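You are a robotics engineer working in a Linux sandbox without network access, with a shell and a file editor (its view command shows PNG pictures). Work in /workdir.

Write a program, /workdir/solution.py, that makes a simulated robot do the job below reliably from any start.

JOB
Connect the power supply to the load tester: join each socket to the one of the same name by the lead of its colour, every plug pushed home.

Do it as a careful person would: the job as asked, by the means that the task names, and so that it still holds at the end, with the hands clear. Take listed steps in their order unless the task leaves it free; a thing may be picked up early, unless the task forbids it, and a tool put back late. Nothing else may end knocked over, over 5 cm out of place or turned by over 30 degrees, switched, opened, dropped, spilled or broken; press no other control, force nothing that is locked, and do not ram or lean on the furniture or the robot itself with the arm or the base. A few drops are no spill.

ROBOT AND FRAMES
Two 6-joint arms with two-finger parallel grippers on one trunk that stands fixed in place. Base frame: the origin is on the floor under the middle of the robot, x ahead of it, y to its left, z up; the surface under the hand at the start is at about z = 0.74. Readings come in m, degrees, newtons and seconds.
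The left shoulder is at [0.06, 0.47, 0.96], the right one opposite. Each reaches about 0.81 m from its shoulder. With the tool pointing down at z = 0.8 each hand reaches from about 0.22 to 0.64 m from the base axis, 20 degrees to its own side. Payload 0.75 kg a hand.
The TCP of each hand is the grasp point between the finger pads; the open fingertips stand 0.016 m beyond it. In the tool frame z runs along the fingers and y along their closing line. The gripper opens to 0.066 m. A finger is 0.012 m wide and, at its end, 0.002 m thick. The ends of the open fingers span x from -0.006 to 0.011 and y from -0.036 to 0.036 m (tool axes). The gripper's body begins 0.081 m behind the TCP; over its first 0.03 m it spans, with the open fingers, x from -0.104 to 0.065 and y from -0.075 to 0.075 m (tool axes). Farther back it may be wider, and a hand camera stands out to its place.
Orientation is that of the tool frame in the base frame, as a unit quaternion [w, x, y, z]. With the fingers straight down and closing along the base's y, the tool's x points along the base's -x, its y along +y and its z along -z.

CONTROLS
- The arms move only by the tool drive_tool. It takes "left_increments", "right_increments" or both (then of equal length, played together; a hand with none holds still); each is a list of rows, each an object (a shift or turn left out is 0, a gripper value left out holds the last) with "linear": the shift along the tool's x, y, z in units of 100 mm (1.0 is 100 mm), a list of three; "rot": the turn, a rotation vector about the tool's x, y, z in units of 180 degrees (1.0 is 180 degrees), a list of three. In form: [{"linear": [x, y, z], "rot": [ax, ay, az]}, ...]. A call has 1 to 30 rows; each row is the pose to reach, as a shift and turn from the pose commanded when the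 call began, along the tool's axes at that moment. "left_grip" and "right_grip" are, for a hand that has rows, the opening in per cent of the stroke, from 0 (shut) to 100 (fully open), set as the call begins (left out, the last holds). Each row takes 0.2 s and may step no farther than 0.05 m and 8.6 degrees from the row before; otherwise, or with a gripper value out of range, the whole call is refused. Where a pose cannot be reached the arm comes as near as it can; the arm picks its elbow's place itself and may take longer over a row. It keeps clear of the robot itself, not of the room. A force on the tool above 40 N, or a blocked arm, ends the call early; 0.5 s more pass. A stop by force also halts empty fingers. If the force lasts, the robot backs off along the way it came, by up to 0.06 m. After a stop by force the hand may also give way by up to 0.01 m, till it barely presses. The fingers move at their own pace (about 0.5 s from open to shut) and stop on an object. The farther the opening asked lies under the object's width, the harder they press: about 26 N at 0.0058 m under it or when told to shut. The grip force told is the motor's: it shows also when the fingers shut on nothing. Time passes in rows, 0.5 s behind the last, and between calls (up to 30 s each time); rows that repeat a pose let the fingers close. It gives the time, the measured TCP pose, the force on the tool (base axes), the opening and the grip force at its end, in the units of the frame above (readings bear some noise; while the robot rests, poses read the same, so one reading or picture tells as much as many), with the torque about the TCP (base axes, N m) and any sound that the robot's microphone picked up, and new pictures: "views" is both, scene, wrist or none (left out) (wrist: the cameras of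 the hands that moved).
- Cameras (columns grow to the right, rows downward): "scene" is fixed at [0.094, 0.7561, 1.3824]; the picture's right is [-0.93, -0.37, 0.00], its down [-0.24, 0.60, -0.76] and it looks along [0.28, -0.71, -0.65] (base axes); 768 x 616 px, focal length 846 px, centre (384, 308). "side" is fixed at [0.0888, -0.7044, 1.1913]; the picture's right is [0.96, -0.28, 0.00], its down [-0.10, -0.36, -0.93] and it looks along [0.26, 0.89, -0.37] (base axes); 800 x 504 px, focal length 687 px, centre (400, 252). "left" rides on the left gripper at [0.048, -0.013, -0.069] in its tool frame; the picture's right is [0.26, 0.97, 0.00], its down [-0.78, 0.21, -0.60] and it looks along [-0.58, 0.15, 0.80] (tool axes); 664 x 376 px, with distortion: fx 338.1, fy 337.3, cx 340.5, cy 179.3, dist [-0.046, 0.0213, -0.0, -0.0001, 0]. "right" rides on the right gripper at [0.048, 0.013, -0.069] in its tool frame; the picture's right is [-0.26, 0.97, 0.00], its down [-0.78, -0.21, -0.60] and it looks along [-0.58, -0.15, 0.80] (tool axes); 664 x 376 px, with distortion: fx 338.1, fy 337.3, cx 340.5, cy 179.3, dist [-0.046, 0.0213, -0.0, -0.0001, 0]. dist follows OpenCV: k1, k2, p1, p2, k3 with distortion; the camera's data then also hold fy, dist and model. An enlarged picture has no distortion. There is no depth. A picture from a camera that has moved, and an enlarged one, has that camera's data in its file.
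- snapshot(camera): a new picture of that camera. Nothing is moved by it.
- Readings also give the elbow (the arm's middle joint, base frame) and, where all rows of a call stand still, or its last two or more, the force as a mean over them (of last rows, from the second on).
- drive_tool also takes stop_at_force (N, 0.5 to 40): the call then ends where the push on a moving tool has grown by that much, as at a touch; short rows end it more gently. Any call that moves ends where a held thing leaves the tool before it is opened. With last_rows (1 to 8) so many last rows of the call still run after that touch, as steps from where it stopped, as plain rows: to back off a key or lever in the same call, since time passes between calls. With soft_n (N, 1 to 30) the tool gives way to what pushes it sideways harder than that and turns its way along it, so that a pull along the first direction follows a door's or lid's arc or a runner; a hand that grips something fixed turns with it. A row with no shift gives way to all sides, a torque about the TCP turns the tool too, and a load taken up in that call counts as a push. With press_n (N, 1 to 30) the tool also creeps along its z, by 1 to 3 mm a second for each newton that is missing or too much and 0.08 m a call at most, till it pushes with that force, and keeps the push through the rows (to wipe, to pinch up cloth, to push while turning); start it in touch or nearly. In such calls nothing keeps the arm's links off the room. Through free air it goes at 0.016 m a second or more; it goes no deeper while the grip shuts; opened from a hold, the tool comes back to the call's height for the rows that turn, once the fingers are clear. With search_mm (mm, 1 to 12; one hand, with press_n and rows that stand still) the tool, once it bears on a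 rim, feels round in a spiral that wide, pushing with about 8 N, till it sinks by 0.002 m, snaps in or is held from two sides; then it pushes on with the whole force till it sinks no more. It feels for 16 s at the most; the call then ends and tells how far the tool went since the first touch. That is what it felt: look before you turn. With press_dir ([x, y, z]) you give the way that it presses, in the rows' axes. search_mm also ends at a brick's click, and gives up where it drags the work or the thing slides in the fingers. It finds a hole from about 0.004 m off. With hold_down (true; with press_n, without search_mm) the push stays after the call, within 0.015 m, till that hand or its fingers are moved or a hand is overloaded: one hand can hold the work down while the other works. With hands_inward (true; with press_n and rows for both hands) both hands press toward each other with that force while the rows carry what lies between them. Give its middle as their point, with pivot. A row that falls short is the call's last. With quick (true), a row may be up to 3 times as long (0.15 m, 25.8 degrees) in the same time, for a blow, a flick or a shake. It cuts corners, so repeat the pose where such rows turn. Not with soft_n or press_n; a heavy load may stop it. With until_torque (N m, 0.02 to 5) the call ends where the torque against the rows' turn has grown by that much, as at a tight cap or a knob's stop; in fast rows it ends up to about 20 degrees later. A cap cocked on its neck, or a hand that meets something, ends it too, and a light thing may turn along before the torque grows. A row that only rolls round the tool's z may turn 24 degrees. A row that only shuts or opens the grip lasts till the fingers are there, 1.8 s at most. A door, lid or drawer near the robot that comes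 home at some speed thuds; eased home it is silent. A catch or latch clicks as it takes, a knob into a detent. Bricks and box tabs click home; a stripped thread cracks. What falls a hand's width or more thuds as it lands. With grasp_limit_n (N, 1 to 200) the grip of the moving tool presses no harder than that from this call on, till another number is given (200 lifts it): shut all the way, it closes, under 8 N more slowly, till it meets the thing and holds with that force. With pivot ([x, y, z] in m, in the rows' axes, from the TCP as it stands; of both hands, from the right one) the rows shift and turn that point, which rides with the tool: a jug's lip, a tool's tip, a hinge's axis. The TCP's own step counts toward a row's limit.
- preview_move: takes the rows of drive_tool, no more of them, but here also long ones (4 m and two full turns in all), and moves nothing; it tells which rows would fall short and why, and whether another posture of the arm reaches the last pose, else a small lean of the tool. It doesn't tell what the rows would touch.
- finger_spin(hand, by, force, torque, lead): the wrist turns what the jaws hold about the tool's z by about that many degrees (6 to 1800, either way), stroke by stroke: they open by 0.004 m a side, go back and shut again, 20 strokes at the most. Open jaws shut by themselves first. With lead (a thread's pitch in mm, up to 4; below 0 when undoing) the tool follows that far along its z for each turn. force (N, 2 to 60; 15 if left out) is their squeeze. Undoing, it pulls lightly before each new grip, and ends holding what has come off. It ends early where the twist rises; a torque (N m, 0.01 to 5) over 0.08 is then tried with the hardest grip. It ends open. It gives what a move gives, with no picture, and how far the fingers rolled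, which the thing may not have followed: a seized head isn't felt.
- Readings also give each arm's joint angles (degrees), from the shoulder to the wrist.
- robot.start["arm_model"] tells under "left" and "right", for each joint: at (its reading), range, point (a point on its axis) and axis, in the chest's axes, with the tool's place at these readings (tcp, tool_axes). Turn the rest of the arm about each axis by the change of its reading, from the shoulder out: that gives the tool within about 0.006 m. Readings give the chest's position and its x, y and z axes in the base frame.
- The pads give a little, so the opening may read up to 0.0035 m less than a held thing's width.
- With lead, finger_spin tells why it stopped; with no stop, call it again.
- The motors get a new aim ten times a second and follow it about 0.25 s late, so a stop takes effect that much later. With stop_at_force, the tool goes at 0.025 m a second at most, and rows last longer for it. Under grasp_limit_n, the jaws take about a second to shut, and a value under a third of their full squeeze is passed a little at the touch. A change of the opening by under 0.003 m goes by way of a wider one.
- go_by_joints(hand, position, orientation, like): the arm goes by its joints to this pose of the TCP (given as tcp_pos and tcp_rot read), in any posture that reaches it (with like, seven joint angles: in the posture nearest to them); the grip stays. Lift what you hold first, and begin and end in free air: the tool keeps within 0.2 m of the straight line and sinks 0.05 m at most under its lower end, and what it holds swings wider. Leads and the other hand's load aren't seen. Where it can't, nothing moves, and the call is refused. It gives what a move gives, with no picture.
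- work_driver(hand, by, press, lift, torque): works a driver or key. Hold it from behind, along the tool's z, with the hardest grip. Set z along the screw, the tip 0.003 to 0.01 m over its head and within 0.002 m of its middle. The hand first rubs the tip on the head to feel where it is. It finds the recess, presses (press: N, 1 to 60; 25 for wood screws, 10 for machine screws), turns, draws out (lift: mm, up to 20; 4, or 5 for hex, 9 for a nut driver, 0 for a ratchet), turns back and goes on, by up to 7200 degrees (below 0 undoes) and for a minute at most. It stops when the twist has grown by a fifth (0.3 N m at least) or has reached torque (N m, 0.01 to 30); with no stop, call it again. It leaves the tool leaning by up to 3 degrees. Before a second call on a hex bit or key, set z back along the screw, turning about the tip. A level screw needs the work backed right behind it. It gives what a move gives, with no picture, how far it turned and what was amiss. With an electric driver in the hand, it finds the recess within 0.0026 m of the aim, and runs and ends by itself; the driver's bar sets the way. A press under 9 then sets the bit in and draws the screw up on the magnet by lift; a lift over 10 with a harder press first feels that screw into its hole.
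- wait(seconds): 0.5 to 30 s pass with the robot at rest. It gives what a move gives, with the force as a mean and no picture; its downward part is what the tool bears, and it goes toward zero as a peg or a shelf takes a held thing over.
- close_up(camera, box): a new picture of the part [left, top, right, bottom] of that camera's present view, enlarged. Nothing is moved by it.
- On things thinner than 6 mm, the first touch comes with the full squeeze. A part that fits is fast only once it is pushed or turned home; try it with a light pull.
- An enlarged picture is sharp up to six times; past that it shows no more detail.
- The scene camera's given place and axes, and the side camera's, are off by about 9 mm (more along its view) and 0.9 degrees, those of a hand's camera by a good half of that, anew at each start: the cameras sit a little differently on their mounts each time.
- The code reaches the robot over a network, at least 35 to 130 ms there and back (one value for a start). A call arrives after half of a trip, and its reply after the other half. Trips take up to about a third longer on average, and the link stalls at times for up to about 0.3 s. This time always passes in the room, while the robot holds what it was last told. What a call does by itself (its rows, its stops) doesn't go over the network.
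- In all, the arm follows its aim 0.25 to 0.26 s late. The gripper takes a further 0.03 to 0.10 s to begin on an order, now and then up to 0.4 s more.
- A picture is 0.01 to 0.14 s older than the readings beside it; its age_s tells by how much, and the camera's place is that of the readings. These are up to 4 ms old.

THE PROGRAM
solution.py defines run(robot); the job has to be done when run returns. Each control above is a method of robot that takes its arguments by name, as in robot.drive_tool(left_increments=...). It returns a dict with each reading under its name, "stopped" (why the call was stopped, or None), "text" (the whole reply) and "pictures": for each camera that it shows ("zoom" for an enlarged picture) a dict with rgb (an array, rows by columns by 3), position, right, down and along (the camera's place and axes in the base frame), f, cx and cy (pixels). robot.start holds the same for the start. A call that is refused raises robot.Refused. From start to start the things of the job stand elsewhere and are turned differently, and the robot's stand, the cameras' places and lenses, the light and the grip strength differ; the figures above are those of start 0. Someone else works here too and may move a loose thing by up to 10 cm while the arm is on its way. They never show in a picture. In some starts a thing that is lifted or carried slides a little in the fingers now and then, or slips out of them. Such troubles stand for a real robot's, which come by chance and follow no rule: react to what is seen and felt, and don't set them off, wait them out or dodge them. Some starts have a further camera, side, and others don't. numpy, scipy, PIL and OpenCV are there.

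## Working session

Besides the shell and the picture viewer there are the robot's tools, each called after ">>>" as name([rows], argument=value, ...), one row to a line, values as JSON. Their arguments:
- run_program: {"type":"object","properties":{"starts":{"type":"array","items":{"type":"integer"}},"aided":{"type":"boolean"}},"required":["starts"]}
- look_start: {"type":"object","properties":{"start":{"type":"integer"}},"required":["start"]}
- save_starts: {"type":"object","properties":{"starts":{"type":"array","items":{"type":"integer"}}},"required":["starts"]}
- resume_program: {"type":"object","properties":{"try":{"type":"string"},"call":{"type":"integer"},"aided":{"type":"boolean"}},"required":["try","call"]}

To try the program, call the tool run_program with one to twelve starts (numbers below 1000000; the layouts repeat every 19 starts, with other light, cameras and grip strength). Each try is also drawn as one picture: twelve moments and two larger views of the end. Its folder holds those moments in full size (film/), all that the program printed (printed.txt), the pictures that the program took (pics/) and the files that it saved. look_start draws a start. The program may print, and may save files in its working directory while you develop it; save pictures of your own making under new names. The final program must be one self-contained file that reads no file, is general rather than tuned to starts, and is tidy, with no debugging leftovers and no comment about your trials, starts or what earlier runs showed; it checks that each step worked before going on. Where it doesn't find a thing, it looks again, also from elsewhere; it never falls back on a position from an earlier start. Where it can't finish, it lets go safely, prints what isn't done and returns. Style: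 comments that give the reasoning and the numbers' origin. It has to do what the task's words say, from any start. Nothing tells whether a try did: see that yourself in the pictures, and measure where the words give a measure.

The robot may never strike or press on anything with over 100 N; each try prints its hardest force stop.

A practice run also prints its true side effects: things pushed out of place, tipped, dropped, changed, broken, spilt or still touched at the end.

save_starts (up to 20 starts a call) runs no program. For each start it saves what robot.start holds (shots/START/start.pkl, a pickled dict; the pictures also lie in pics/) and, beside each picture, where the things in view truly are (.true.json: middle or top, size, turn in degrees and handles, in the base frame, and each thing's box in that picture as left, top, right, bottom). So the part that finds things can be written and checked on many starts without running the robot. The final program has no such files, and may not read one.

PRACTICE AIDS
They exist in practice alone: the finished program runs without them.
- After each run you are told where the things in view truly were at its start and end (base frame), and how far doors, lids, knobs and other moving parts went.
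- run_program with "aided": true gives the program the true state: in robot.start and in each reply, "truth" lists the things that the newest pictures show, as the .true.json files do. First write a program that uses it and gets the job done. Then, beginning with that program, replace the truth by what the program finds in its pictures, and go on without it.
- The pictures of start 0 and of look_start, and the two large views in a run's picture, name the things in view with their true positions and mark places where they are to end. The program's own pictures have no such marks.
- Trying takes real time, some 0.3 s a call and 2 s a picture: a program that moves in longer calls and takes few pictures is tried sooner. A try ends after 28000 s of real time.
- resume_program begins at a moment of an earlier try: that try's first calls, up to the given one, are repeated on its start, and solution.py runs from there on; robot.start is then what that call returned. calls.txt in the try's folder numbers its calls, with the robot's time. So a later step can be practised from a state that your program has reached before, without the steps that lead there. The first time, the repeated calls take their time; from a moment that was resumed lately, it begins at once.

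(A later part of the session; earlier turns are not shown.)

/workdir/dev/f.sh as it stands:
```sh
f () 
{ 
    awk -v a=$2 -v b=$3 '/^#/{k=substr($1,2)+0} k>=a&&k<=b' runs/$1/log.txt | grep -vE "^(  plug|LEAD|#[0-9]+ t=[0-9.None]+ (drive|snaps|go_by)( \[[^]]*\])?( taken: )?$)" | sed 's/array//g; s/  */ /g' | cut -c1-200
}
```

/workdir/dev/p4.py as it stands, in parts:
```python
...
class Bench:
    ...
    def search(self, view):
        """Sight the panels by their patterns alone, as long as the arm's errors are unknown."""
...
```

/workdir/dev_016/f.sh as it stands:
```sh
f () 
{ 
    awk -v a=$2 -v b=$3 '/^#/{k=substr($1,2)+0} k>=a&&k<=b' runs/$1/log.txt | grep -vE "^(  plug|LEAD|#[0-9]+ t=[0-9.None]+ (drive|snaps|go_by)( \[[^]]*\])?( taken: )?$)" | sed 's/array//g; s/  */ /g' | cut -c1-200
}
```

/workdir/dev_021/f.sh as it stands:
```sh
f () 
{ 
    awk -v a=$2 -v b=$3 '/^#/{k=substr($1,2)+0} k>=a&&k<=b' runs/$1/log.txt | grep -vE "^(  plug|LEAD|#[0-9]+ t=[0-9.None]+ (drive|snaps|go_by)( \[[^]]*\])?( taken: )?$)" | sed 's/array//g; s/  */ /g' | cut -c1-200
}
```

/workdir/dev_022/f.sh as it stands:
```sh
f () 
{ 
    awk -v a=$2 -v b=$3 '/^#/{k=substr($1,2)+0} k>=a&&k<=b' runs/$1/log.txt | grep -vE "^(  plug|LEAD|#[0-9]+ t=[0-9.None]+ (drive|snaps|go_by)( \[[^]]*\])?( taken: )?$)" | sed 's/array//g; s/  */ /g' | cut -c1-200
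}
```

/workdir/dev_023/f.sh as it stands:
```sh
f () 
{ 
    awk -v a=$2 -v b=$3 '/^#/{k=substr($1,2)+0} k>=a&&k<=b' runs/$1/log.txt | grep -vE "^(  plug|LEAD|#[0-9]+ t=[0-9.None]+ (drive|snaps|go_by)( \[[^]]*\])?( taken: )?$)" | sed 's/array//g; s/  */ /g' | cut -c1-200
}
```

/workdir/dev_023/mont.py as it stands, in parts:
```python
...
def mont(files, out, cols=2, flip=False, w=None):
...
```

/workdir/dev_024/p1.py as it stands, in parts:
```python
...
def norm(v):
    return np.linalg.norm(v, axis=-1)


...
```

```bash
cd /workdir; source dev/f.sh; f 031_start2023 188 300 | cut -c1-170
```

```text
PLAN o 0.98 o y None
TAKE left 0.18 plug [2. 0. 2.] (18, 6, 0) right 0.29 plug [2. 0. 2.] (30, -6, 0)
refit left 2 [-0.5 1.4 -0.3 -0.1 -1.2 0.8]
refit right 2 [ 1. -2. -4.1 -0.1 -1.3 1.5]
refit left 2 [-0.4 0.2 0.4 0.1 0.2 0.1]
refit right 2 [-0.8 -0. 0.4 0.3 0.5 0.3]
down left [ 0.6 -0.3 -0.9 -0. -0.1 -0.2] [250.5 246. 745.2] [ 1.9 -1.2 -1.9]
down right [ 0.4 -0.1 -2.3 -0.4 0.2 0.1] [ 254.2 -189.3 742.4] [-0.2 1.6 8.6]
shut left 41.3 [ 1. 0.5 -1. -5.8 -0.2 -0.2]
shut right 41.5 [ 1.1 -0.8 -1.4 5.8 -0.2 -0.1]
held left 71 138 [-0.6 -0.1 -0.9 -0.4 1.1 -0. ] tip [-2.4 0.1 -0.2] lean 18.9
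socket 73 76 [-1.1 -0.2 -0. 0.1 0.1 0.1]
nose [-17.4 -0.1 0.4]
held left 70 137 [ 0. 0. 0.1 -0.4 0. 0.1] tip [-2.4 0. -0.2] lean 18.9
socket 67 67 [-1.3 -0.2 0.1 0.1 0.1 0. ]
nose [-8.7 1.6 1.2]
try orange 0 0.4 2.0 [-2.7 1.2 1.4]
push [7 0 0] [0.2 0.1 1.7] [-10.6 1. 1.4] False
push [9. 0. 0.] [0.2 0.2 1. ] [-14.1 2.5 3.4] False
push [0 0 0] [0. 0.6 0.2] [ 2.8 -0.2 -2.1] False
push [-1 0 0] [-5.3 0.8 -1.1] [ 2.7 -1.9 -2.5] False
held left 75 136 [-0.3 -0. -0. -0.7 1.8 -0. ] tip [-2.1 0. -0.2] lean 20.7
socket 75 75 [-1.3 -0.5 0.1 0.1 0.1 0.1]
nose [-18.5 1.5 2.2]
held left 128 130 [ 0. 0. 0.7 -3. -0.3 0.7] tip [-2.1 0.1 -0.9] lean 20.5
socket 66 66 [-1.5 -0.4 -0. 0.1 0.1 0.1]
nose [-8. -0.1 3.8]
try orange 0 0.4 3.0 [-2.2 -0.1 2.6]
push [7 0 0] [ 0.2 -0. 2.6] [-11.9 1.7 3.5] False
push [9. 0. 0.] [3.4 0.4 0.9] [-8.6 0.5 -2.9] False
push [11. 0. 0.] [5.4 0.4 0.8] [-13.1 0.1 1.4] False
#216 t=563.0 drive heard: snap
push [13. 0. 0.] [9.1 0.5 0.7] [-17.1 2.7 2.3] True
push [16 0 0] [9.2 0.5 0.6] [-19.3 2.1 3.2] True
push [0 0 0] [9.1 0.7 0.5] [-3.3 2. 3.8] True
HOME orange 0 left 0.4 3.0 [9.1 0.7 0.5]
held right 67 138 [ 0.3 0. -0.9 0.4 -1.6 -0. ] tip [-3.4 -0. 0.4] lean 28.2
socket 46 46 [-2.1 -1.4 -0. -0.3 0.2 -0.1]
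nose [-16.1 -2.3 -3.4]
held right 63 138 [-0. -0. 0.1 0.5 -0. -0.2] tip [-3.3 -0. 0.3] lean 28.2
socket 52 53 [-2.4 -1.5 -0.6 -0.2 0.3 -0.2]
nose [-9.1 -1.4 1.1]
try orange 1 -0.4 2.0 [-3.1 -0.7 0.4]
push [7 0 0] [ 0.8 -0.5 0.3] [-7.1 -3.9 -1.1] False
push [9. 0. 0.] [ 1.4 -0. 0.3] [-8.8 0.1 -2.9] False
push [11. 0. 0.] [ 1.7 0.3 -0. ] [-17.6 -9.7 5.2] False
push [13. 0. 0.] [ 1.7 1. -0.8] [-22.6 -10.4 5.1] False
push [0 0 0] [ 1.1 0.9 -0.5] [-0.7 -0.6 -0.4] False
push [-1 0 0] [-6.4 2.5 -4.6] [ 4.2 4.8 -2.2] False
held right 118 134 [ 0.1 -0.1 0.8 2.6 -0.1 -0.5] tip [-3.4 0. -0.5] lean 28.1
socket 48 52 [-2.4 -1.5 -0.2 -0.2 0.2 -0.3]
nose [-17.4 -1.9 1.4]
SETBACK the orange plug has slid in the fingers
inspect ('orange', 1) 30 150 0.0 [-9.9 -0. -0. -0. -0. 0.1]
inspect ('orange', 1) 23 41 0.0 [-9.5 0. -0. 0. -0. -0. ]
inspect ('orange', 1) 39 142 0.0 [-10.4 -0.3 -0.1 0. -0. 0.1]
inspect ('orange', 1) 30 59 0.0 [-10.2 0. -0. 0. -0. -0.1]
GAPS {} {('orange', 1)}
PLAN o+ 0.8 o y None
TAKE right 0.29 plug [2. 0. 2.] (30, -6, 0)
refit right 2 [-0.6 -2. -3.6 0.3 -1.2 1. ]
refit right 2 [-0.4 0.1 0.4 -0. 0.3 -0.1]
down right [-0.8 1.5 -1.5 -0.4 -0.2 0.5] [274.5 -82.4 742.8] [ 1.7 0.8 10.2]
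shut right 41.4 [-0.4 -1.7 -1.6 5.8 0.2 0.1]
held right 77 137 [ 0.8 0. -0.6 1.8 0.6 0.3] tip [-2.4 0. 0.2] lean 30.8
socket 49 52 [-2.4 -1.1 -0.3 -0.1 0.2 -0.3]
nose [-16.6 -0.4 -2.2]
held right 119 132 [-0.1 -0. 0.5 2.3 -0.6 -0.1] tip [-2.3 0. -0.2] lean 30.2
socket 59 60 [-2.3 -1.7 -0.5 -0.2 0.2 -0.2]
nose [-9.2 0.1 2.1]
SETBACK the orange plug has slid in the fingers
inspect ('orange', 1) 5 116 0.0 [-9.8 0.5 -0. 0. -0. -1.3]
inspect ('orange', 1) 22 40 0.0 [-9.5 0. -0. 0. -0. -0.1]
inspect ('orange', 1) 39 142 0.0 [-10.3 -0.1 -0.1 0. -0. 0. ]
inspect ('orange', 1) 30 59 0.0 [-10.1 0. -0. 0. -0. -0.1]
GAPS {} {('orange', 1)}
PLAN o+ 0.8 o y None
TAKE right 0.29 plug [2. 0. 2.] (30, -6, 0)
refit right 2 [-0.3 -1.8 -3.6 0.2 -1.2 0.9]
refit right 2 [-0.6 -0.2 -0. 0.1 0.3 -0. ]
down right [ 0.6 0. -2.7 -0.3 0.2 0.3] [272.9 -81.4 742.8] [ 0.8 4.1 11.6]
shut right 41.5 [ 1.3 -1.6 -1.8 5.6 -0.2 0. ]
held right 67 137 [-0. 0. -0.4 0.4 -1.6 0.2] tip [-3.2 -0. 0.3] lean 28.2
socket 48 50 [-2.5 -1.3 -0.4 -0.1 0.2 -0.3]
nose [-16.7 -0.6 0.1]
held right 61 137 [-0.2 -0. 0.1 0.6 -0.1 -0.2] tip [-3. -0. 0.2] lean 28.1
socket 47 48 [-2.2 -1.8 -0.4 -0.2 0.2 -0.3]
nose [-8.9 -1.3 -0.3]
try orange 1 -0.4 2.0 [-2.4 -0.5 1.1]
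push [7 0 0] [-0.1 1. 2.3] [-9.5 -3.5 0.7] False
push [9. 0. 0.] [ 0.6 1.6 -0.5] [-8.7 -0.3 1.4] False
push [11. 0. 0.] [ 0.6 1.8 -0.4] [-12.1 -3.1 -3.3] False
push [13. 0. 0.] [ 0.9 1.8 -1.2] [-14.4 0. 4.2] False
push [15. 0. 0.] [ 1.2 1.6 -1.7] [-21.3 -10.9 3.3] False
push [17. 0. 0.] [ 1.3 1.5 -1.9] [-15. 3. -0.2] False
#298 t=757.7 drive stopped: stopped in row 5 (right hand): the arm was blocked; the commanded pose is now the measured one
SETBACK stopped in row 5 (right hand): the arm was blocked; the commanded pose is now the measured one
```

```bash
cd /workdir; source dev/f.sh; f 031_start2023 300 513 | grep -v "^inspect\|^refit\|^socket" | cut -c1-130 | head -190; grep -h "^TAKE" runs/031_*/log.txt | grep -c "plug \[2. 0. 2.\] ([0-9]*, -\?6"; grep -h "^TAKE" runs/031_*/log.txt | wc -l
```

```text
GAPS {} {('orange', 1)}
PLAN o+ 0.8 o y None
TAKE right 0.29 plug [2. 0. 2.] (30, -6, 0)
down right [-1.1 0.3 -1.5 -0. -0.1 0.2] [273.3 -82.6 743. ] [-3.9 -6.4 8.3]
shut right 41.4 [ 0.3 -1.4 -1.5 6. 0.1 0.4]
held right 66 138 [-0.1 0. -0.9 0.3 -1.3 0.3] tip [-2.2 -0. 0.5] lean 28.8
nose [-16.5 0. -0.4]
held right 61 137 [ 0. -0. 0. 0.4 0.1 -0.2] tip [-2.2 0. 0.4] lean 28.9
nose [-7.8 -2.7 -0.7]
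try orange 1 -0.4 2.0 [-1.9 -0.7 1.8]
push [7 0 0] [-0. 0.9 2.5] [-7.9 -0.5 1. ] False
push [9. 0. 0.] [0.1 1.3 2.1] [-11. -2.9 0.5] False
push [0 0 0] [-0.6 3.4 2.2] [ 1.4 2.7 -2.1] False
push [-1 0 0] [-5.7 6.3 3.7] [ 2.9 6.1 -1.1] False
held right 62 138 [-0. 0.1 0.2 0.5 -0.3 0.1] tip [-2.2 -0.1 0.3] lean 28.4
nose [-15.2 1.2 4.7]
held right 62 138 [ 0. -0. 0.1 0.4 0. -0.2] tip [-2.2 0. 0.4] lean 28.8
nose [-9. -0.7 2.9]
try orange 1 -0.4 3.0 [-1.5 0.4 2.7]
push [7 0 0] [-0.1 -0. 3.4] [-7.8 -0.9 1.6] False
push [9. 0. 0.] [0. 1.1 2.5] [-9.4 0.3 3. ] False
push [0 0 0] [-1.3 0.8 -0.9] [ 1. 1.3 -1.5] False
push [-1 0 0] [-9.7 4.4 -2.4] [ 1.5 1.4 -1.9] False
held right 68 138 [ 0.1 -0. 0.1 0.3 -0.1 -0. ] tip [-2.3 0. 0.4] lean 28.6
nose [-17.7 -0.1 2.7]
held right 64 138 [-0.2 -0. 0.1 0.7 0.1 -0.4] tip [-2.1 0. 0.3] lean 28.7
nose [-9. -2.2 3.2]
try orange 1 -1.4 2.5 [-1.7 -0.9 2.5]
push [7 0 0] [-0.3 0.7 1.8] [-8.9 -0.6 1. ] False
push [9. 0. 0.] [-0.2 4.6 0.1] [-10. -0.7 2.6] False
push [0 0 0] [-0.9 5.1 -0.2] [-4.5 -4.2 0.9] False
push [-1 0 0] [-6.9 8.3 0.1] [ 3.9 5.4 -3.1] False
held right 117 134 [ 0.3 -0. 0.8 3. 0.6 -0.3] tip [-2.4 0. -0.5] lean 29.3
nose [-17.5 0.7 4.3]
SETBACK the orange plug has slid in the fingers
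GAPS {} {('orange', 1)}
PLAN o+ 0.79 o y None
TAKE right 0.29 plug [2. 0. 2.] (30, -6, 0)
down right [ 0.5 -0.5 -2.1 -0.5 0.1 0.1] [274.3 -80.2 742.7] [-1.7 -1.1 8.1]
shut right 41.4 [ 1.3 -1. -1.6 5.6 -0. -0.2]
held right 67 138 [-0.5 -0. -0.6 0.5 -1.7 -0.1] tip [-2.8 0. 0.3] lean 28.3
nose [-17.3 0.1 0.4]
held right 65 137 [ 0. -0. 0.1 0.6 0.4 -0.3] tip [-2.8 0. 0.2] lean 28.7
nose [-10.3 -1.9 -2.7]
try orange 1 -0.4 2.0 [-1.5 -1.6 0.1]
push [7 0 0] [ 0.4 -0.9 0.1] [-7.8 0.1 1.1] False
push [9. 0. 0.] [ 0.8 -0.4 -0.3] [-11.5 0.3 5. ] False
push [11. 0. 0.] [ 1. -0.2 -0.9] [-14.3 -2.5 5.6] False
push [13. 0. 0.] [ 1.6 0.6 -1.4] [-18.7 -5.8 5.7] False
push [15. 0. 0.] [ 2. 1. -1.8] [-21.2 -7.2 7.9] False
push [17. 0. 0.] [ 1.9 1. -1.6] [-19. -3.5 -3.9] False
#391 t=962.1 drive stopped: stopped in row 5 (right hand): the arm was blocked; the commanded pose is now the measured one
SETBACK stopped in row 5 (right hand): the arm was blocked; the commanded pose is now the measured one
GAPS {} {('orange', 1)}
PLAN o+ 0.79 o y None
TAKE right 0.29 plug [2. 0. 2.] (30, -6, 0)
down right [-0.8 0.3 -1.4 -0.4 -0. 0.7] [274.3 -82.4 742.7] [-0.5 -0.6 10.8]
shut right 41.6 [-0.4 -1.5 -1.4 5.8 -0. 0.2]
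held right 66 140 [-0.2 -0. -0.6 0.7 -0.8 0.3] tip [-1.4 0. 0. ] lean 29.2
nose [-16.1 0.8 4. ]
held right 111 134 [ 0.4 -0.1 0.7 3.3 0.9 -0.5] tip [-1.7 0. -0.8] lean 30.1
nose [-7.8 -1.6 -1.1]
SETBACK the orange plug has slid in the fingers
GAPS {} {('orange', 1)}
PLAN o+ 0.79 o y None
TAKE right 0.29 plug [2. 0. 2.] (30, -6, 0)
down right [-0.6 0.7 -1.8 -0.1 -0. 0.4] [275.8 -81.6 743. ] [1.2 4.6 0.6]
shut right 41.7 [ 0.6 -1.1 -1.7 5.9 -0.2 -0.1]
held right 66 138 [ 0.3 0. -0.9 0.3 -1.2 0.3] tip [-2.8 0. 0.6] lean 28.6
nose [-16.8 -2.2 -1.8]
held right 66 138 [ 0.1 0. 0. 0.3 -0.3 0.1] tip [-2.9 0. 0.6] lean 28.3
nose [-9.3 0.1 1.7]
try orange 1 -0.4 2.0 [-2.4 -0.2 0.4]
push [7 0 0] [ 0.7 -1.2 -0.4] [-10.7 -6.2 1.2] False
push [9. 0. 0.] [ 1.1 -0.5 -0.3] [-9.5 0.5 -2.9] False
push [11. 0. 0.] [ 1.3 -0.5 -0.2] [-13.2 -1.6 2.6] False
push [13. 0. 0.] [ 1.5 0.6 -1. ] [-17.2 -3.4 5.7] False
push [15. 0. 0.] [ 2. 0.8 -1.2] [-17.6 -1.6 3.2] False
push [17. 0. 0.] [ 2.2 1.1 -1.9] [-22.1 -4.9 6.9] False
#458 t=1127.6 drive stopped: stopped in row 5 (right hand): the arm was blocked; the commanded pose is now the measured one
SETBACK stopped in row 5 (right hand): the arm was blocked; the commanded pose is now the measured one
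GAPS {} {('orange', 1)}
PLAN o+ 0.8 o y None
TAKE right 0.29 plug [2. 0. 2.] (30, -6, 0)
down right [ 1. -0.5 -2.7 -0.4 0.4 -0.1] [275.7 -79.7 742.9] [-1.5 0.1 8.6]
shut right 41.2 [ 1.5 -1.2 -1.7 6. -0.1 -0.2]
held right 64 133 [ 0.1 0. -0.6 0.2 -2. 0.1] tip [-3.6 -0. 0.4] lean 27.9
nose [-16.6 -0.4 -0.9]
held right 58 137 [ 0.1 0. 0.1 0.4 0. -0.1] tip [-3.7 -0. 0.3] lean 28.0
nose [-7.7 -0.9 1. ]
try orange 1 -0.4 2.0 [-0.9 2.8 1.9]
push [7 0 0] [ 0.1 -1.2 0.5] [-6.4 0.7 1.3] False
push [9. 0. 0.] [ 0.6 -0.6 0.2] [-10.2 0.2 2. ] False
push [11. 0. 0.] [ 0.8 -0.3 0. ] [-11.5 -1. 4.4] False
push [13. 0. 0.] [ 0.9 -0. -0.3] [-15.6 -3. 3.6] False
push [0 0 0] [ 0.1 0. -0.1] [-2.4 -1.9 -0.8] False
push [-1 0 0] [-8.5 1.8 -2. ] [ 3.7 6.1 -1.4] False
held right 67 136 [-0. -0. 0.4 0.7 0.1 -0.2] tip [-3.6 0. -0. ] lean 28.1
nose [-18.9 -2. 2.4]
held right 115 132 [ 0.3 -0.1 0.5 3. 1.1 -0.9] tip [-3.8 0. -0.6] lean 29.2
nose [-7.9 -1.1 2.9]
try orange 1 -0.4 3.0 [-1.6 -1.1 2. ]
push [7 0 0] [ 0.5 -0.2 3.3] [-6. 1.1 1.3] False
push [9. 0. 0.] [0.4 0.3 3. ] [-10.7 -1.8 2.3] False
push [11. 0. 0.] [ 4.4 -0.4 1.5] [-5.2 6.8 -1.5] False
#505 t=1230.2 drive heard: snap
push [13. 0. 0.] [ 8.7 -0.4 1.5] [-13.4 -3.6 1.3] True
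push [16 0 0] [ 9.4 -0.3 1.2] [-15.7 2.1 3.8] True
push [0 0 0] [ 8.9 -0.7 1.3] [-4.1 -6.6 1. ] True
HOME orange 1 right -0.4 3.0 [ 8.9 -0.7 1.3]
PLAN y 0.51 y None
29
144
```

```bash
cd /workdir; grep -n "^WIDTH\|^NOSE\|^HOME\|^TAIL" dev/p2.py; cat > dev/t46.py <<'E'
import glob,re,sys
rows=[]
for f in sorted(glob.glob('runs/03[0-9]_*/log.txt')+glob.glob('runs/02[26]_*/log.txt')):
    plan=None; take={}; cur={}
    for l in open(f):
        if l.startswith('PLAN'): plan=l.split()[1]
        if l.startswith('TAKE'):
            take={m[0]:(m[1],eval(m[2])) for m in re.findall(r'(left|right) [\d.]+ (plug|cable) \[[^]]*\] (\([^)]*\))',l)}; cur={}
        if l.startswith('held'):
            h=l.split()[1]
            if h in take and take[h][1][1]:
                if h not in cur: cur[h]=[f[5:18],plan,h,take[h][1],[]]; rows.append(cur[h])
                v=re.search(r'\[([^]]*)\]',l)[1].split()
                cur[h][4].append(f"{l.split()[2]}/{l.split()[3]}:{v[3]}")
        if l.startswith('try'):
            for h in cur:
                if cur[h][4] and cur[h][4][-1] not in('T','H') and 'H' not in cur[h][4]: cur[h][4].append('T')
        if l.startswith('HOME'):
            h=l.split()[3]
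            if h in cur: cur[h][4].append('H')
for r in sorted(rows,key=lambda r:r[1]): print(*r[:4],*r[4])
E
python3 dev/t46.py
```

```text
19:WIDTH = {'orange': 42.4, 'blue': 17.2, 'red': 25.6, 'yellow': 21.4, 'green': 13.0}
20:NOSE_HEIGHT = {c: 6.0 if c == 'red' else 9.6 for c in COLOURS}
26:TAIL = 21 * MM               # from a plug's middle to the end of its boot
27:NOSE = 22.6 * MM             # from a plug's middle to the end of its nose
28:HOME = 12.9 * MM             # from a plug's middle to the panel, when it is home
026_start1011 b left (12, -6, 0) 89/91:1.2
026_start1026 b right (18, -6, 0) 79/81:-1.2 81/81:-0.4 T H
026_start1031 b right (18, -6, 0) 80/84:-0.4 80/85:-0.2 T H
030_start1010 b left (24, 6, 0) 103/108:-0.7 96/108:-0.1 T H
030_start1010 b right (24, -6, 0) 83/89:0.1 84/90:0. T H
031_start2019 b right (24, -6, 0) 85/87:-0. 81/86:0.2 T H
031_start2029 b right (18, 6, 0) 83/84:-1.9 82/84:-0.8 T H
026_start1020 g left (24, 6, 0) 61/63:-1.4 61/63:-0.4 T H
026_start1020 g right (24, -6, 0) 73/74:-0.6 72/75:-0.5 T H
026_start51/l g left (18, 6, 0) 47/80:-0.5 46/82:-0.4 T H
026_start51/l g right (24, -6, 0) 51/58:0.5 52/58:0.6 T H
030_start1020 g left (24, 6, 0) 61/65:0.2 61/65:0.2 T H
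031_start2027 g right (24, -6, 0) 72/74:-0.5 72/74:-0.7 T H
031_start2021 g+ right (24, 6, 0) 72/76:-1.2 71/76:-0.6 T H
030_start1013 o left (24, 6, 0) 92/134:-2. 123/131:-1.4 T H
030_start1020 o left (24, 6, 0) 72/138:-0.5
030_start1020 o left (18, 6, 0) 69/138:-0.2 64/138:-0.1 T H
030_start1020 o right (12, -6, 0) 68/134:0.5 70/130:0.8 T H
031_start2023 o left (18, 6, 0) 71/138:-0.4 70/137:-0.4 T 75/136:-0.7 128/130:-3. T H
031_start2023 o right (30, -6, 0) 67/138:0.4 63/138:0.5 T 118/134:2.6
031_start2027 o left (24, 6, 0) 63/138:-0.4 59/138:-0.4 T H
030_start1026 o+ left (24, -6, 0) 64/138:0.6 69/138:0.6 T 80/138:1.5 129/131:2.9 T H
031_start2023 o+ right (30, -6, 0) 77/137:1.8 119/132:2.3
031_start2023 o+ right (30, -6, 0) 67/137:0.4 61/137:0.6 T
031_start2023 o+ right (30, -6, 0) 66/138:0.3 61/137:0.4 T 62/138:0.5 62/138:0.4 T 68/138:0.3 64/138:0.7 T 117/134:3.
031_start2023 o+ right (30, -6, 0) 67/138:0.5 65/137:0.6 T
031_start2023 o+ right (30, -6, 0) 66/140:0.7 111/134:3.3
031_start2023 o+ right (30, -6, 0) 66/138:0.3 66/138:0.3 T
031_start2023 o+ right (30, -6, 0) 64/133:0.2 58/137:0.4 T 67/136:0.7 115/132:3. T H
026_start1010 r right (24, -6, 0) 107/125:2.8 107/125:0.6 T H
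026_start1031 r right (24, -6, 0) 103/121:-0. 101/121:0.1 T H
026_start1041 r right (18, -6, 0) 91/107:2.8 94/107:1.5 T H
026_start41/l r left (18, -6, 0) 81/122:2. 110/116:2.7 T H
026_start41/l r right (18, -6, 0) 68/125:1.6 94/108:2.2 T H
031_start2017 r left (18, -6, 0) 81/125:2.1 113/125:2.3 T H
031_start2017 r right (18, -6, 0) 85/107:2.5 91/107:1.5 T H
031_start2020 r left (24, -6, 0) 95/125:2.6 107/120:2.2 T H
026_start1026 y right (30, -6, 0) 86/91:1.8 84/92:0.6 T H
026_start1040 y right (24, 6, 0) 87/93:-1.1 87/93:-0.3 T H
030_start1026 y right (30, -6, 0) 88/95:1.3 87/95:0.3 T H
```

```bash
cd /workdir; source dev/f.sh; f 031_start2018 94 140 | cut -c1-170; grep -n "^#4[23][0-9]" runs/031_start2021/log.txt | cut -c1-100 | tail -8; ls runs/031_start2021/pics | tail -16; cat dev/mont.py; ls runs/031_start2018/chart*
```

```text
PLAN b> 11.75 b> g> b g o y [295. 271.5]
TAKE left 0.11 plug [2. 0. 2.] (12, -6, 0) right 0.44 plug [ 2. 0. -1.6] (12, 0, 0)
refit left 2 [-1.8 2.8 1.3 -0. -0.5 -0.4]
refit right 0 [0. 0. 0. 0. 0. 0.]
refit left 2 [-0.5 -0.2 0.2 0.1 -0. 0. ]
refit right 0 [0. 0. 0. 0. 0. 0.]
SETBACK the blue lead is not where it was
PLAN b> 12.6 b> g> b g o y [367. 211.5]
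TAKE left 0.29 cable [36. 0. 6.5] (6, -12, 0) right 0.61 cable [96. 0. 6.5] (6, -24, 0)
refit cable left 23 6.5 [-0. -4. 0. 0. 0. 13.7]
refit cable right 0 0.027132284 [0. 0. 0. 0. 0. 0.]
refit cable left 25 6.0 [-0. -0.2 0. 0. 0. 1.3]
refit cable right 0 0.037092756 [0. 0. 0. 0. 0. 0.]
SETBACK the blue lead is not where it was
PLAN b> 13.12 b> g> b g o y [367. 211.5]
TAKE left 0.31 cable [56. 0. 6.5] (20, 0, 0) right 0.69 plug [ 2. 0. -1.6] (12, 0, 0)
refit cable left 25 6.2368336 [ 0. -11.8 0. 0. 0. 15. ]
refit right 0 [0. 0. 0. 0. 0. 0.]
refit cable left 25 5.7983804 [ 0. -0.2 0. 0. 0. 0.9]
refit right 0 [0. 0. 0. 0. 0. 0.]
SETBACK the blue lead is not where it was
PLAN b> 13.84 b> g> b g o y [367. 211.5]
TAKE left 0.33 cable [96. 0. 6.5] (6, 0, 0) right 0.90 cable [96. 0. 6.5] (-12, -18, 0)
refit cable left 0 0.0 [0. 0. 0. 0. 0. 0.]
refit cable right 0 0.2566488 [0. 0. 0. 0. 0. 0.]
refit cable left 0 0.0 [0. 0. 0. 0. 0. 0.]
refit cable right 0 0.3086709 [0. 0. 0. 0. 0. 0.]
SETBACK the blue lead is not where it was
PLAN y> 14.82 y> b g o y [295. 241.5]
TAKE left 0.00 plug [2. 0. 2.] (24, 0, 0) right 0.00 plug [2. 0. 2.] (24, 0, 0)
refit left 2 [-0.3 1.2 0.4 0.7 -0.4 -2.1]
refit right 2 [-0.9 -0.8 -0.5 -0.8 3.7 0.8]
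refit left 2 [-0.4 -0.1 0.2 -0.1 0.1 -0.3]
refit right 2 [-0.5 0. 0.3 0.4 -0.1 0.1]
down left [ 0. 0.1 -0. -0.1 0.2 0.1] [318.2 207.7 745.1] [-0.1 -1.1 0.6]
down right [-0.1 0.3 -0.2 0.2 0.1 0.3] [ 315.8 -226.5 744.4] [-0.3 -0.1 0.7]
shut left 20.3 [-0.2 0.5 0.4 -0. -0.1 -0. ]
shut right 20.3 [-0.4 0. -0.2 0.2 0. 0.2]
PLAN b> 7.71 b> g> b g y> o y [367. 241.5]
TAKE left 0.36 plug [2. 0. 2.] (12, -6, 0) right 0.30 cable [36. 0. 6.5] (6, 0, 180)
refit left 2 [-1.4 2.8 1.2 0.1 -0.5 0. ]
refit cable right 20 6.059289 [0. 1.3 0. 0. 0. 0. ]
refit left 2 [-0.4 -0.1 -0.1 -0.1 -0.1 -0.1]
refit cable right 19 6.0 [0. 0.2 0. 0. 0. 0. ]
1165:#427 t=1143.6 drive ['right', 'left']
1176:#428 t=1150.4 drive ['right', 'left']
1187:#429 t=1155.5 drive ['right', 'left']
1198:#430 t=1161.0 drive ['right', 'left']
1210:#431 t=1166.8 drive ['right', 'left']
1211:#432 t=1169.5 drive ['right', 'left']
1212:#433 t=1171.5 drive ['right', 'left']
1215:#434 t=1175.2 drive
472_left.json
472_left.png
472_right.json
472_right.png
473_left.json
473_left.png
473_right.json
473_right.png
474_left.json
474_left.png
474_right.json
474_right.png
475_left.json
475_left.png
475_right.json
475_right.png
import sys, cv2, numpy as np, glob
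def mont(files, out, cols=2, flip=False, w=None):
    ims=[]
    for f in files:
        im=cv2.imread(f) if isinstance(f,str) else f
        if flip: im=np.ascontiguousarray(im[::-1,::-1])
        if w: im=cv2.resize(im,(w,int(im.shape[0]*w/im.shape[1])),interpolation=cv2.INTER_AREA)
        if isinstance(f,str): cv2.putText(im,f.split('/')[-1][:-4],(5,15),0,0.5,(255,0,255),1)
        ims.append(im)
    H=max(i.shape[0] for i in ims); W=max(i.shape[1] for i in ims)
    rows=(len(ims)+cols-1)//cols
    M=np.zeros((rows*H,cols*W,3),np.uint8)
    for k,i in enumerate(ims): M[k//cols*H:k//cols*H+i.shape[0],k%cols*W:k%cols*W+i.shape[1]]=i
    cv2.imwrite(out,M)
if __name__=='__main__':
    d=sys.argv[1]; cols=int(sys.argv[2]); flip='f' in sys.argv[3]
    w=''.join(c for c in sys.argv[3] if c.isdigit())
    fs=[]
    for a in sys.argv[4:]: fs+=sorted(glob.glob(f'{d}/pics/{a}*.png'))
    mont(fs,'v/m.jpg',cols,flip,int(w) if w else None)
runs/031_start2018/chart_020.jpg
runs/031_start2018/chart_037.jpg
runs/031_start2018/chart_055.jpg
runs/031_start2018/chart_094.jpg
runs/031_start2018/chart_100.jpg
runs/031_start2018/chart_106.jpg
runs/031_start2018/chart_112.jpg
runs/031_start2018/chart_118.jpg
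runs/031_start2018/chart_138.jpg
runs/031_start2018/chart_158.jpg
runs/031_start2018/chart_198.jpg
runs/031_start2018/chart_238.jpg
runs/031_start2018/chart_256.jpg
runs/031_start2018/chart_275.jpg
runs/031_start2018/chart_303.jpg
runs/031_start2018/chart_331.jpg
```

```bash
cd /workdir; python3 - <<'E'
import sys; sys.path.insert(0,'dev')
from mont import mont
mont([f'runs/031_start2018/chart_{k:03d}.jpg' for k in (55,94,100,112,118,138)],'v/a.jpg',2)
import glob
mont(sorted(glob.glob('runs/031_start2021/pics/*_right.png'))[-7:-3],'v/b.jpg',2,True)
E
grep -n "^LEAD blue\|  plug .* blue" runs/031_start2018/log.txt | sed 's/array//g; s/  */ /g' | sed -n 20,50p
```

```text
270: plug right blue [309.6 -69.6 746.6] 0.17 29 77 77
273: plug left blue [493.4 336.9 746.8] 0.87 90 95 95
281: plug left blue [320.9 -74.1 746.6] 0.61 42 65 97
284: plug right blue [322. -71.5 747.2] 0.68 28 36 74
287:LEAD blue [True, True] [493.4 336.9 746.5 68.7 0. 0. ] [320.9 -74.1 746.5 61.2 0. 0. ]
294: plug left blue [490.2 336.2 747.9] 0.94 108 108 108
295: plug left blue [490.2 336.3 747.8] 0.95 108 108 108
297: plug right blue [312.8 -72.6 746.5] 0.18 5 82 82
298: plug right blue [319.3 -72.3 746.9] -0.03 68 108 108
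301: plug left blue [490.2 335.7 748. ] 0.93 108 108 108
302: plug left blue [490.2 335.8 747.9] 0.9 108 108 108
304: plug right blue [312.6 -73.3 746.5] 0.29 4 76 82
305: plug right blue [318.8 -72.8 747.7] -0.01 53 108 108
313: plug left blue [494.6 336.9 746.6] 0.88 91 97 97
317: plug right blue [309.5 -69.5 746.6] 0.19 29 76 76
320: plug left blue [493.3 336.8 746.7] 0.88 90 95 95
328: plug left blue [320.9 -74. 746.7] 0.6 42 61 97
331: plug right blue [319.5 -70.2 746.7] 0.5 39 41 94
334:LEAD blue [True, True] [493.3 336.8 746.5 68.6 0. 0. ] [320.9 -74. 746.5 61.1 0. 0. ]
352: plug left blue [494.5 336.8 746.6] 0.87 86 97 97
356: plug right blue [313.5 -70.4 746.5] 0.25 9 94 94
359: plug left blue [493.5 336.7 746.7] 0.85 90 94 94
367: plug left blue [320.8 -74.2 746.6] 0.61 44 61 97
370: plug right blue [316.2 -68.7 746.5] 0.7 16 56 110
373:LEAD blue [True, True] [493.5 336.7 746.5 69.2 0. 0. ] [320.8 -74.2 746.5 59.7 0. 0. ]
381: plug right blue [319.6 -71.7 746. ] -0.01 69 108 108
382: plug right blue [319.3 -72.2 746.9] -0.05 69 108 108
386: plug right blue [309.5 -73.2 746.1] 0.14 25 82 91
387: plug right blue [318.8 -73.3 747.7] -0.06 52 105 105
395: plug left blue [494.7 337.1 746.4] 0.87 85 97 97
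399: plug right blue [309.6 -69.5 746.6] 0.2 29 77 77
```

View /workdir/v/a.jpg

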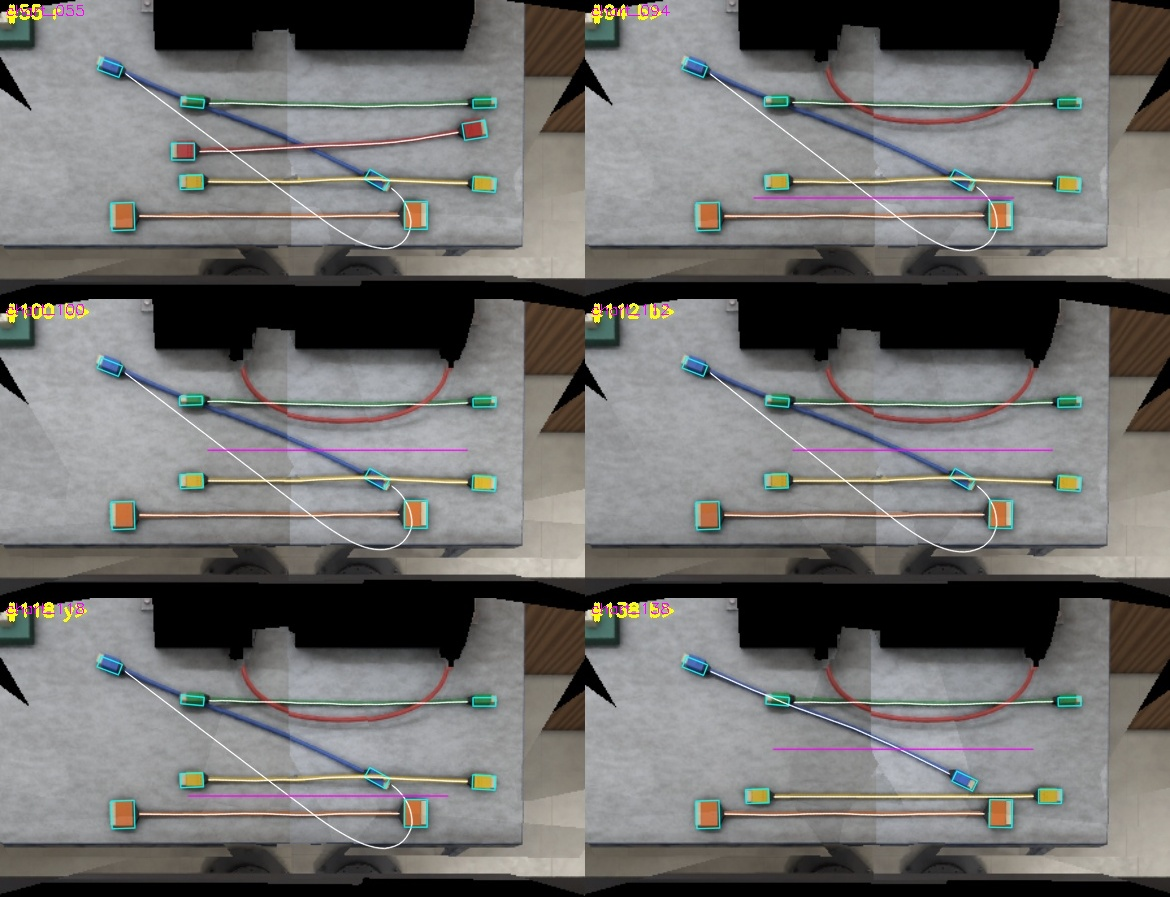

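View /workdir/v/b.jpg

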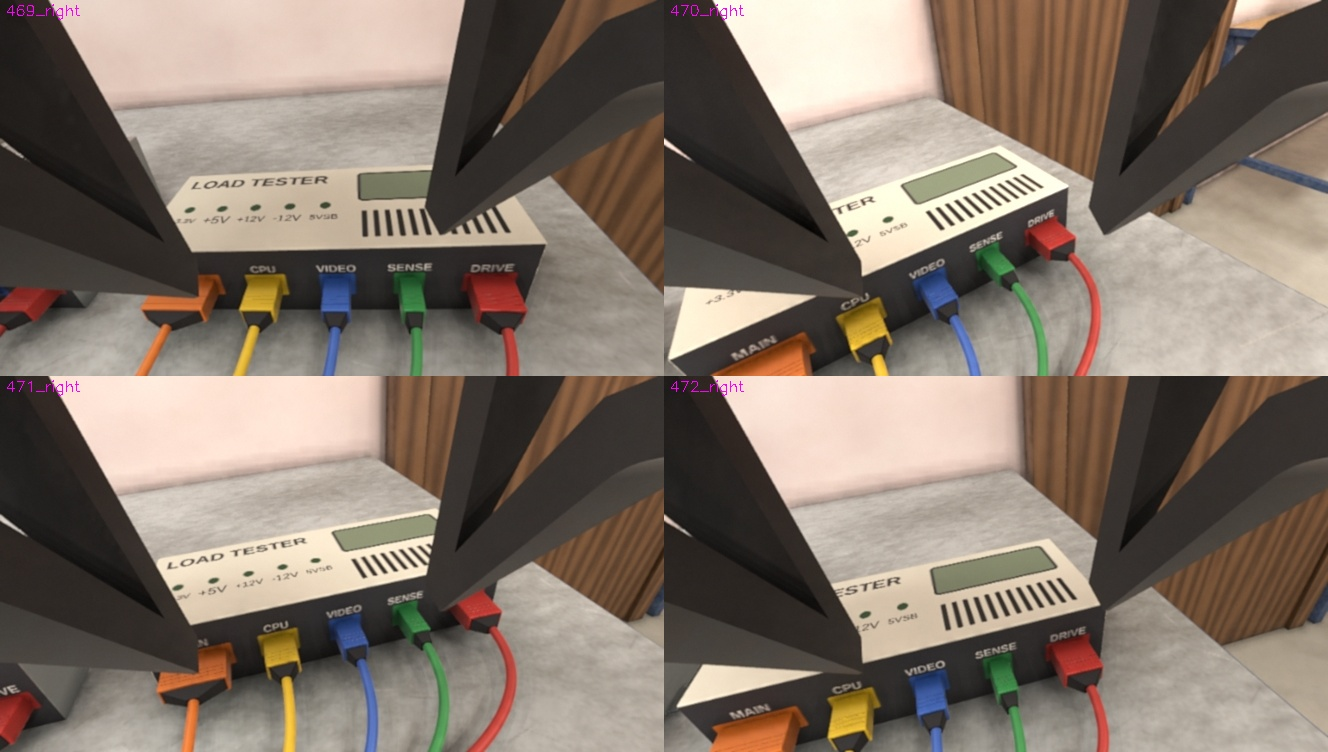

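```bash
cd /workdir; cat > dev/t47.py <<'E'
import glob,re,sys, numpy as np
rows=[]
for f in sorted(glob.glob('runs/03[0-9]_*/log.txt')+glob.glob('runs/02[126]_*/log.txt')):
    take={}; cur={}
    for l in open(f):
        if l.startswith('TAKE'):
            take={m[0]:(m[1],eval(m[2])) for m in re.findall(r'(left|right) [\d.]+ (plug|cable) \[[^]]*\] (\([^)]*\))',l)}; cur={}
        if l.startswith('down'):
            h=l.split()[1]
            if h in take and take[h][0]=='cable':
                v=[np.array(x.split(),float) for x in re.findall(r'\[([^]]*)\]',l)]
                cur[h]=[f[5:18],h,take[h][1],v[0][:3],v[1],v[2],'']; rows.append(cur[h])
        if l.startswith('shut') and l.split()[1] in cur: cur[l.split()[1]][-1]+=' shut '+l.split()[2]
        if l.startswith('SETBACK'):
            for h in cur: cur[h][-1]+=' '+l[8:60].strip()
            cur={}
        if l.startswith('PLAN'): cur={}
print(len(rows))
for r in sorted(rows,key=lambda r:-np.linalg.norm(r[5]))[:14]: print(*r)
print()
for r in sorted(rows,key=lambda r:r[3][2])[:8]: print(*r)
print()
for r in rows:
    if 'hand' in r[-1] or 'stop' in r[-1]: print(*r)
E
python3 dev/t47.py; sed -n 1,60p dev/p2.py | grep -n "RADIUS\|TABLE\|BOXES" 
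```

```text
142
031_start2029 left (-12, 24, 180) [-1.1 -0.6 -6.4] [458.3 279.9 745.3] [-21.6   8.3  27.3]  stopped in row 1 (left hand): the force on the tool
026_start1041 left (-12, 24, 180) [ 0.3 -0.7 -6.4] [460.5 284.7 745.5] [-17.4   5.8  22.3]  shut 4.4 stopped in row 4 (left hand): the held thing left th
031_start2029 left (-12, 24, 180) [-0.6  1.2 -5.6] [462.7 300.3 745.4] [-16.6   4.6  22.8]  shut 5.1
026_start1041 left (-12, 24, 180) [-0.3  0.  -6.1] [455.4 319.3 745.5] [-17.9   4.3  21.6]  shut 5.5
031_start2014 left (6, 24, 180) [-1.7  1.6 -4.9] [463.3 205.9 745.4] [-15.6   8.7  21. ]  shut 5.4
031_start2015 left (6, 35, 180) [-2.8  3.3 -5.2] [520.7 185.2 746.4] [-17.  10.  19.]  shut 4.9
031_start2014 right (6, -35, 180) [-6.1 -7.6 -8. ] [465.1 -84.2 751.5] [-13.8 -10.6  21.1]  shut 5.0
026_start1026 left (6, 24, 180) [ 0.5  1.4 -5.7] [463.6 211.3 745.7] [-15.6   8.5  19.7]  shut 5.0
026_start1011 left (6, 24, 180) [-0.2  0.  -5.3] [492.5 215.6 744.9] [-15.4   8.4  17.4]  shut 4.9
026_start1041 left (-12, 24, 180) [ 0.5 -0.1 -5.8] [457.  261.4 745.3] [-14.4   6.8  18.3]  shut 4.6 stopped in row 4 (left hand): the held thing left th
026_start1026 right (6, -35, 180) [-6.8 -7.4 -6.9] [465.4 -84.2 750.6] [-11.3  -9.2  17.6]  shut 5.0
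030_start1020 right (6, -24, 180) [-2.1 -6.2 -6.7] [ 448.  -152.4  748.9] [-9.3 -7.5 19.2]  shut 5.2
021_start24/l left (6, 18, 0) [-0.2 -1.3 -5.4] [237.3 266.3 744.7] [ 1.7  2.3 21.9]  shut 4.6
031_start2020 right (-12, 12, 0) [-0.1  1.3 -4.2] [ 448.4 -141.2  744.2] [-11.4 -10.3  15.7]  shut 4.6

026_start1020 right (-12, -12, 180) [-2.2 -0.8 -9.2] [ 442.9 -151.3  748.5] [-9.1 -6.2 17.9]  shut 5.5
031_start2014 right (6, -35, 180) [-6.1 -7.6 -8. ] [465.1 -84.2 751.5] [-13.8 -10.6  21.1]  shut 5.0
026_start1026 right (6, -35, 180) [-6.8 -7.4 -6.9] [465.4 -84.2 750.6] [-11.3  -9.2  17.6]  shut 5.0
030_start1020 right (6, -24, 180) [-2.1 -6.2 -6.7] [ 448.  -152.4  748.9] [-9.3 -7.5 19.2]  shut 5.2
026_start1041 left (-12, 24, 180) [ 0.3 -0.7 -6.4] [460.5 284.7 745.5] [-17.4   5.8  22.3]  shut 4.4 stopped in row 4 (left hand): the held thing left th
031_start2029 left (-12, 24, 180) [-1.1 -0.6 -6.4] [458.3 279.9 745.3] [-21.6   8.3  27.3]  stopped in row 1 (left hand): the force on the tool
026_start1039 right (6, -24, 180) [-3.  -6.3 -6.1] [ 448.8 -150.   748.5] [-8.  -7.4 16.2]  shut 4.9
026_start1041 left (-12, 24, 180) [-0.3  0.  -6.1] [455.4 319.3 745.5] [-17.9   4.3  21.6]  shut 5.5

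021_start31/l right (6, -24, 180) [-2.2 -0.6 -3.1] [501.1 -23.6 743.2] [-7.2 -7.   7. ]  shut 5.1 the left hand has no proper hold on the yellow lead
021_start31/l left (20, 0, 180) [ 1.3  0.1 -1.5] [512.9 346.3 740.9] [-6.8  2.9  8.4]  shut 5.2 stopped in row 4 (right hand): the held thing left t
021_start31/l right (6, -24, 180) [-0.9  1.4 -4.2] [495.6  -6.8 743.3] [-6.6 -7.4  6.8]  shut 2.5 stopped in row 4 (right hand): the held thing left t
026_start1005 right (-12, -18, 180) [ 0.5  0.2 -2.5] [ 443.2 -214.4  742.4] [-7.5 -3.5  7.2]  shut 4.8 stopped in row 4 (right hand): the held thing left t
026_start1041 left (-12, 24, 180) [ 0.5 -0.1 -5.8] [457.  261.4 745.3] [-14.4   6.8  18.3]  shut 4.6 stopped in row 4 (left hand): the held thing left th
026_start1041 left (-12, 24, 180) [ 0.3 -0.7 -6.4] [460.5 284.7 745.5] [-17.4   5.8  22.3]  shut 4.4 stopped in row 4 (left hand): the held thing left th
026_start1041 right (6, 0, 180) [ 0.2  0.7 -0.9] [383.  -34.1 740.8] [-1.  -2.1  0.8]  shut 4.8 stopped in row 4 (left hand): the held thing left th
031_start2015 left (6, 24, 180) [-0.5  0.  -5.3] [514.8 147.6 744.9] [-13.2   9.9  14. ]  shut 0.0 the left hand has no proper hold on the green lead
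031_start2015 right (6, -24, 180) [-1.5 -0.9 -3.1] [ 512.5 -121.5  743.3] [-7.5 -7.   7.9]  shut 0.0 the left hand has no proper hold on the green lead
031_start2029 left (-12, 24, 180) [-1.1 -0.6 -6.4] [458.3 279.9 745.3] [-21.6   8.3  27.3]  stopped in row 1 (left hand): the force on the tool
031_start2031 right (-12, -24, 180) [ 0.3  0.5 -4.2] [ 448.  -255.7  743.6] [-8.6 -3.9 10.3]  shut 0.0 the right hand has no proper hold on the green lead
12:BOXES = {'supply': (140, 150, 86), 'tester': (110, 260, 58)}  # depth, width, height
24:TABLE = 0.74                 # as the task gives it
25:CABLE, RADIUS = 0.4, 3 * MM  # the cable's length between the boots, and its radius
29:LYING = TABLE + 6.5 * MM     # the height of a lying plug's middle
```

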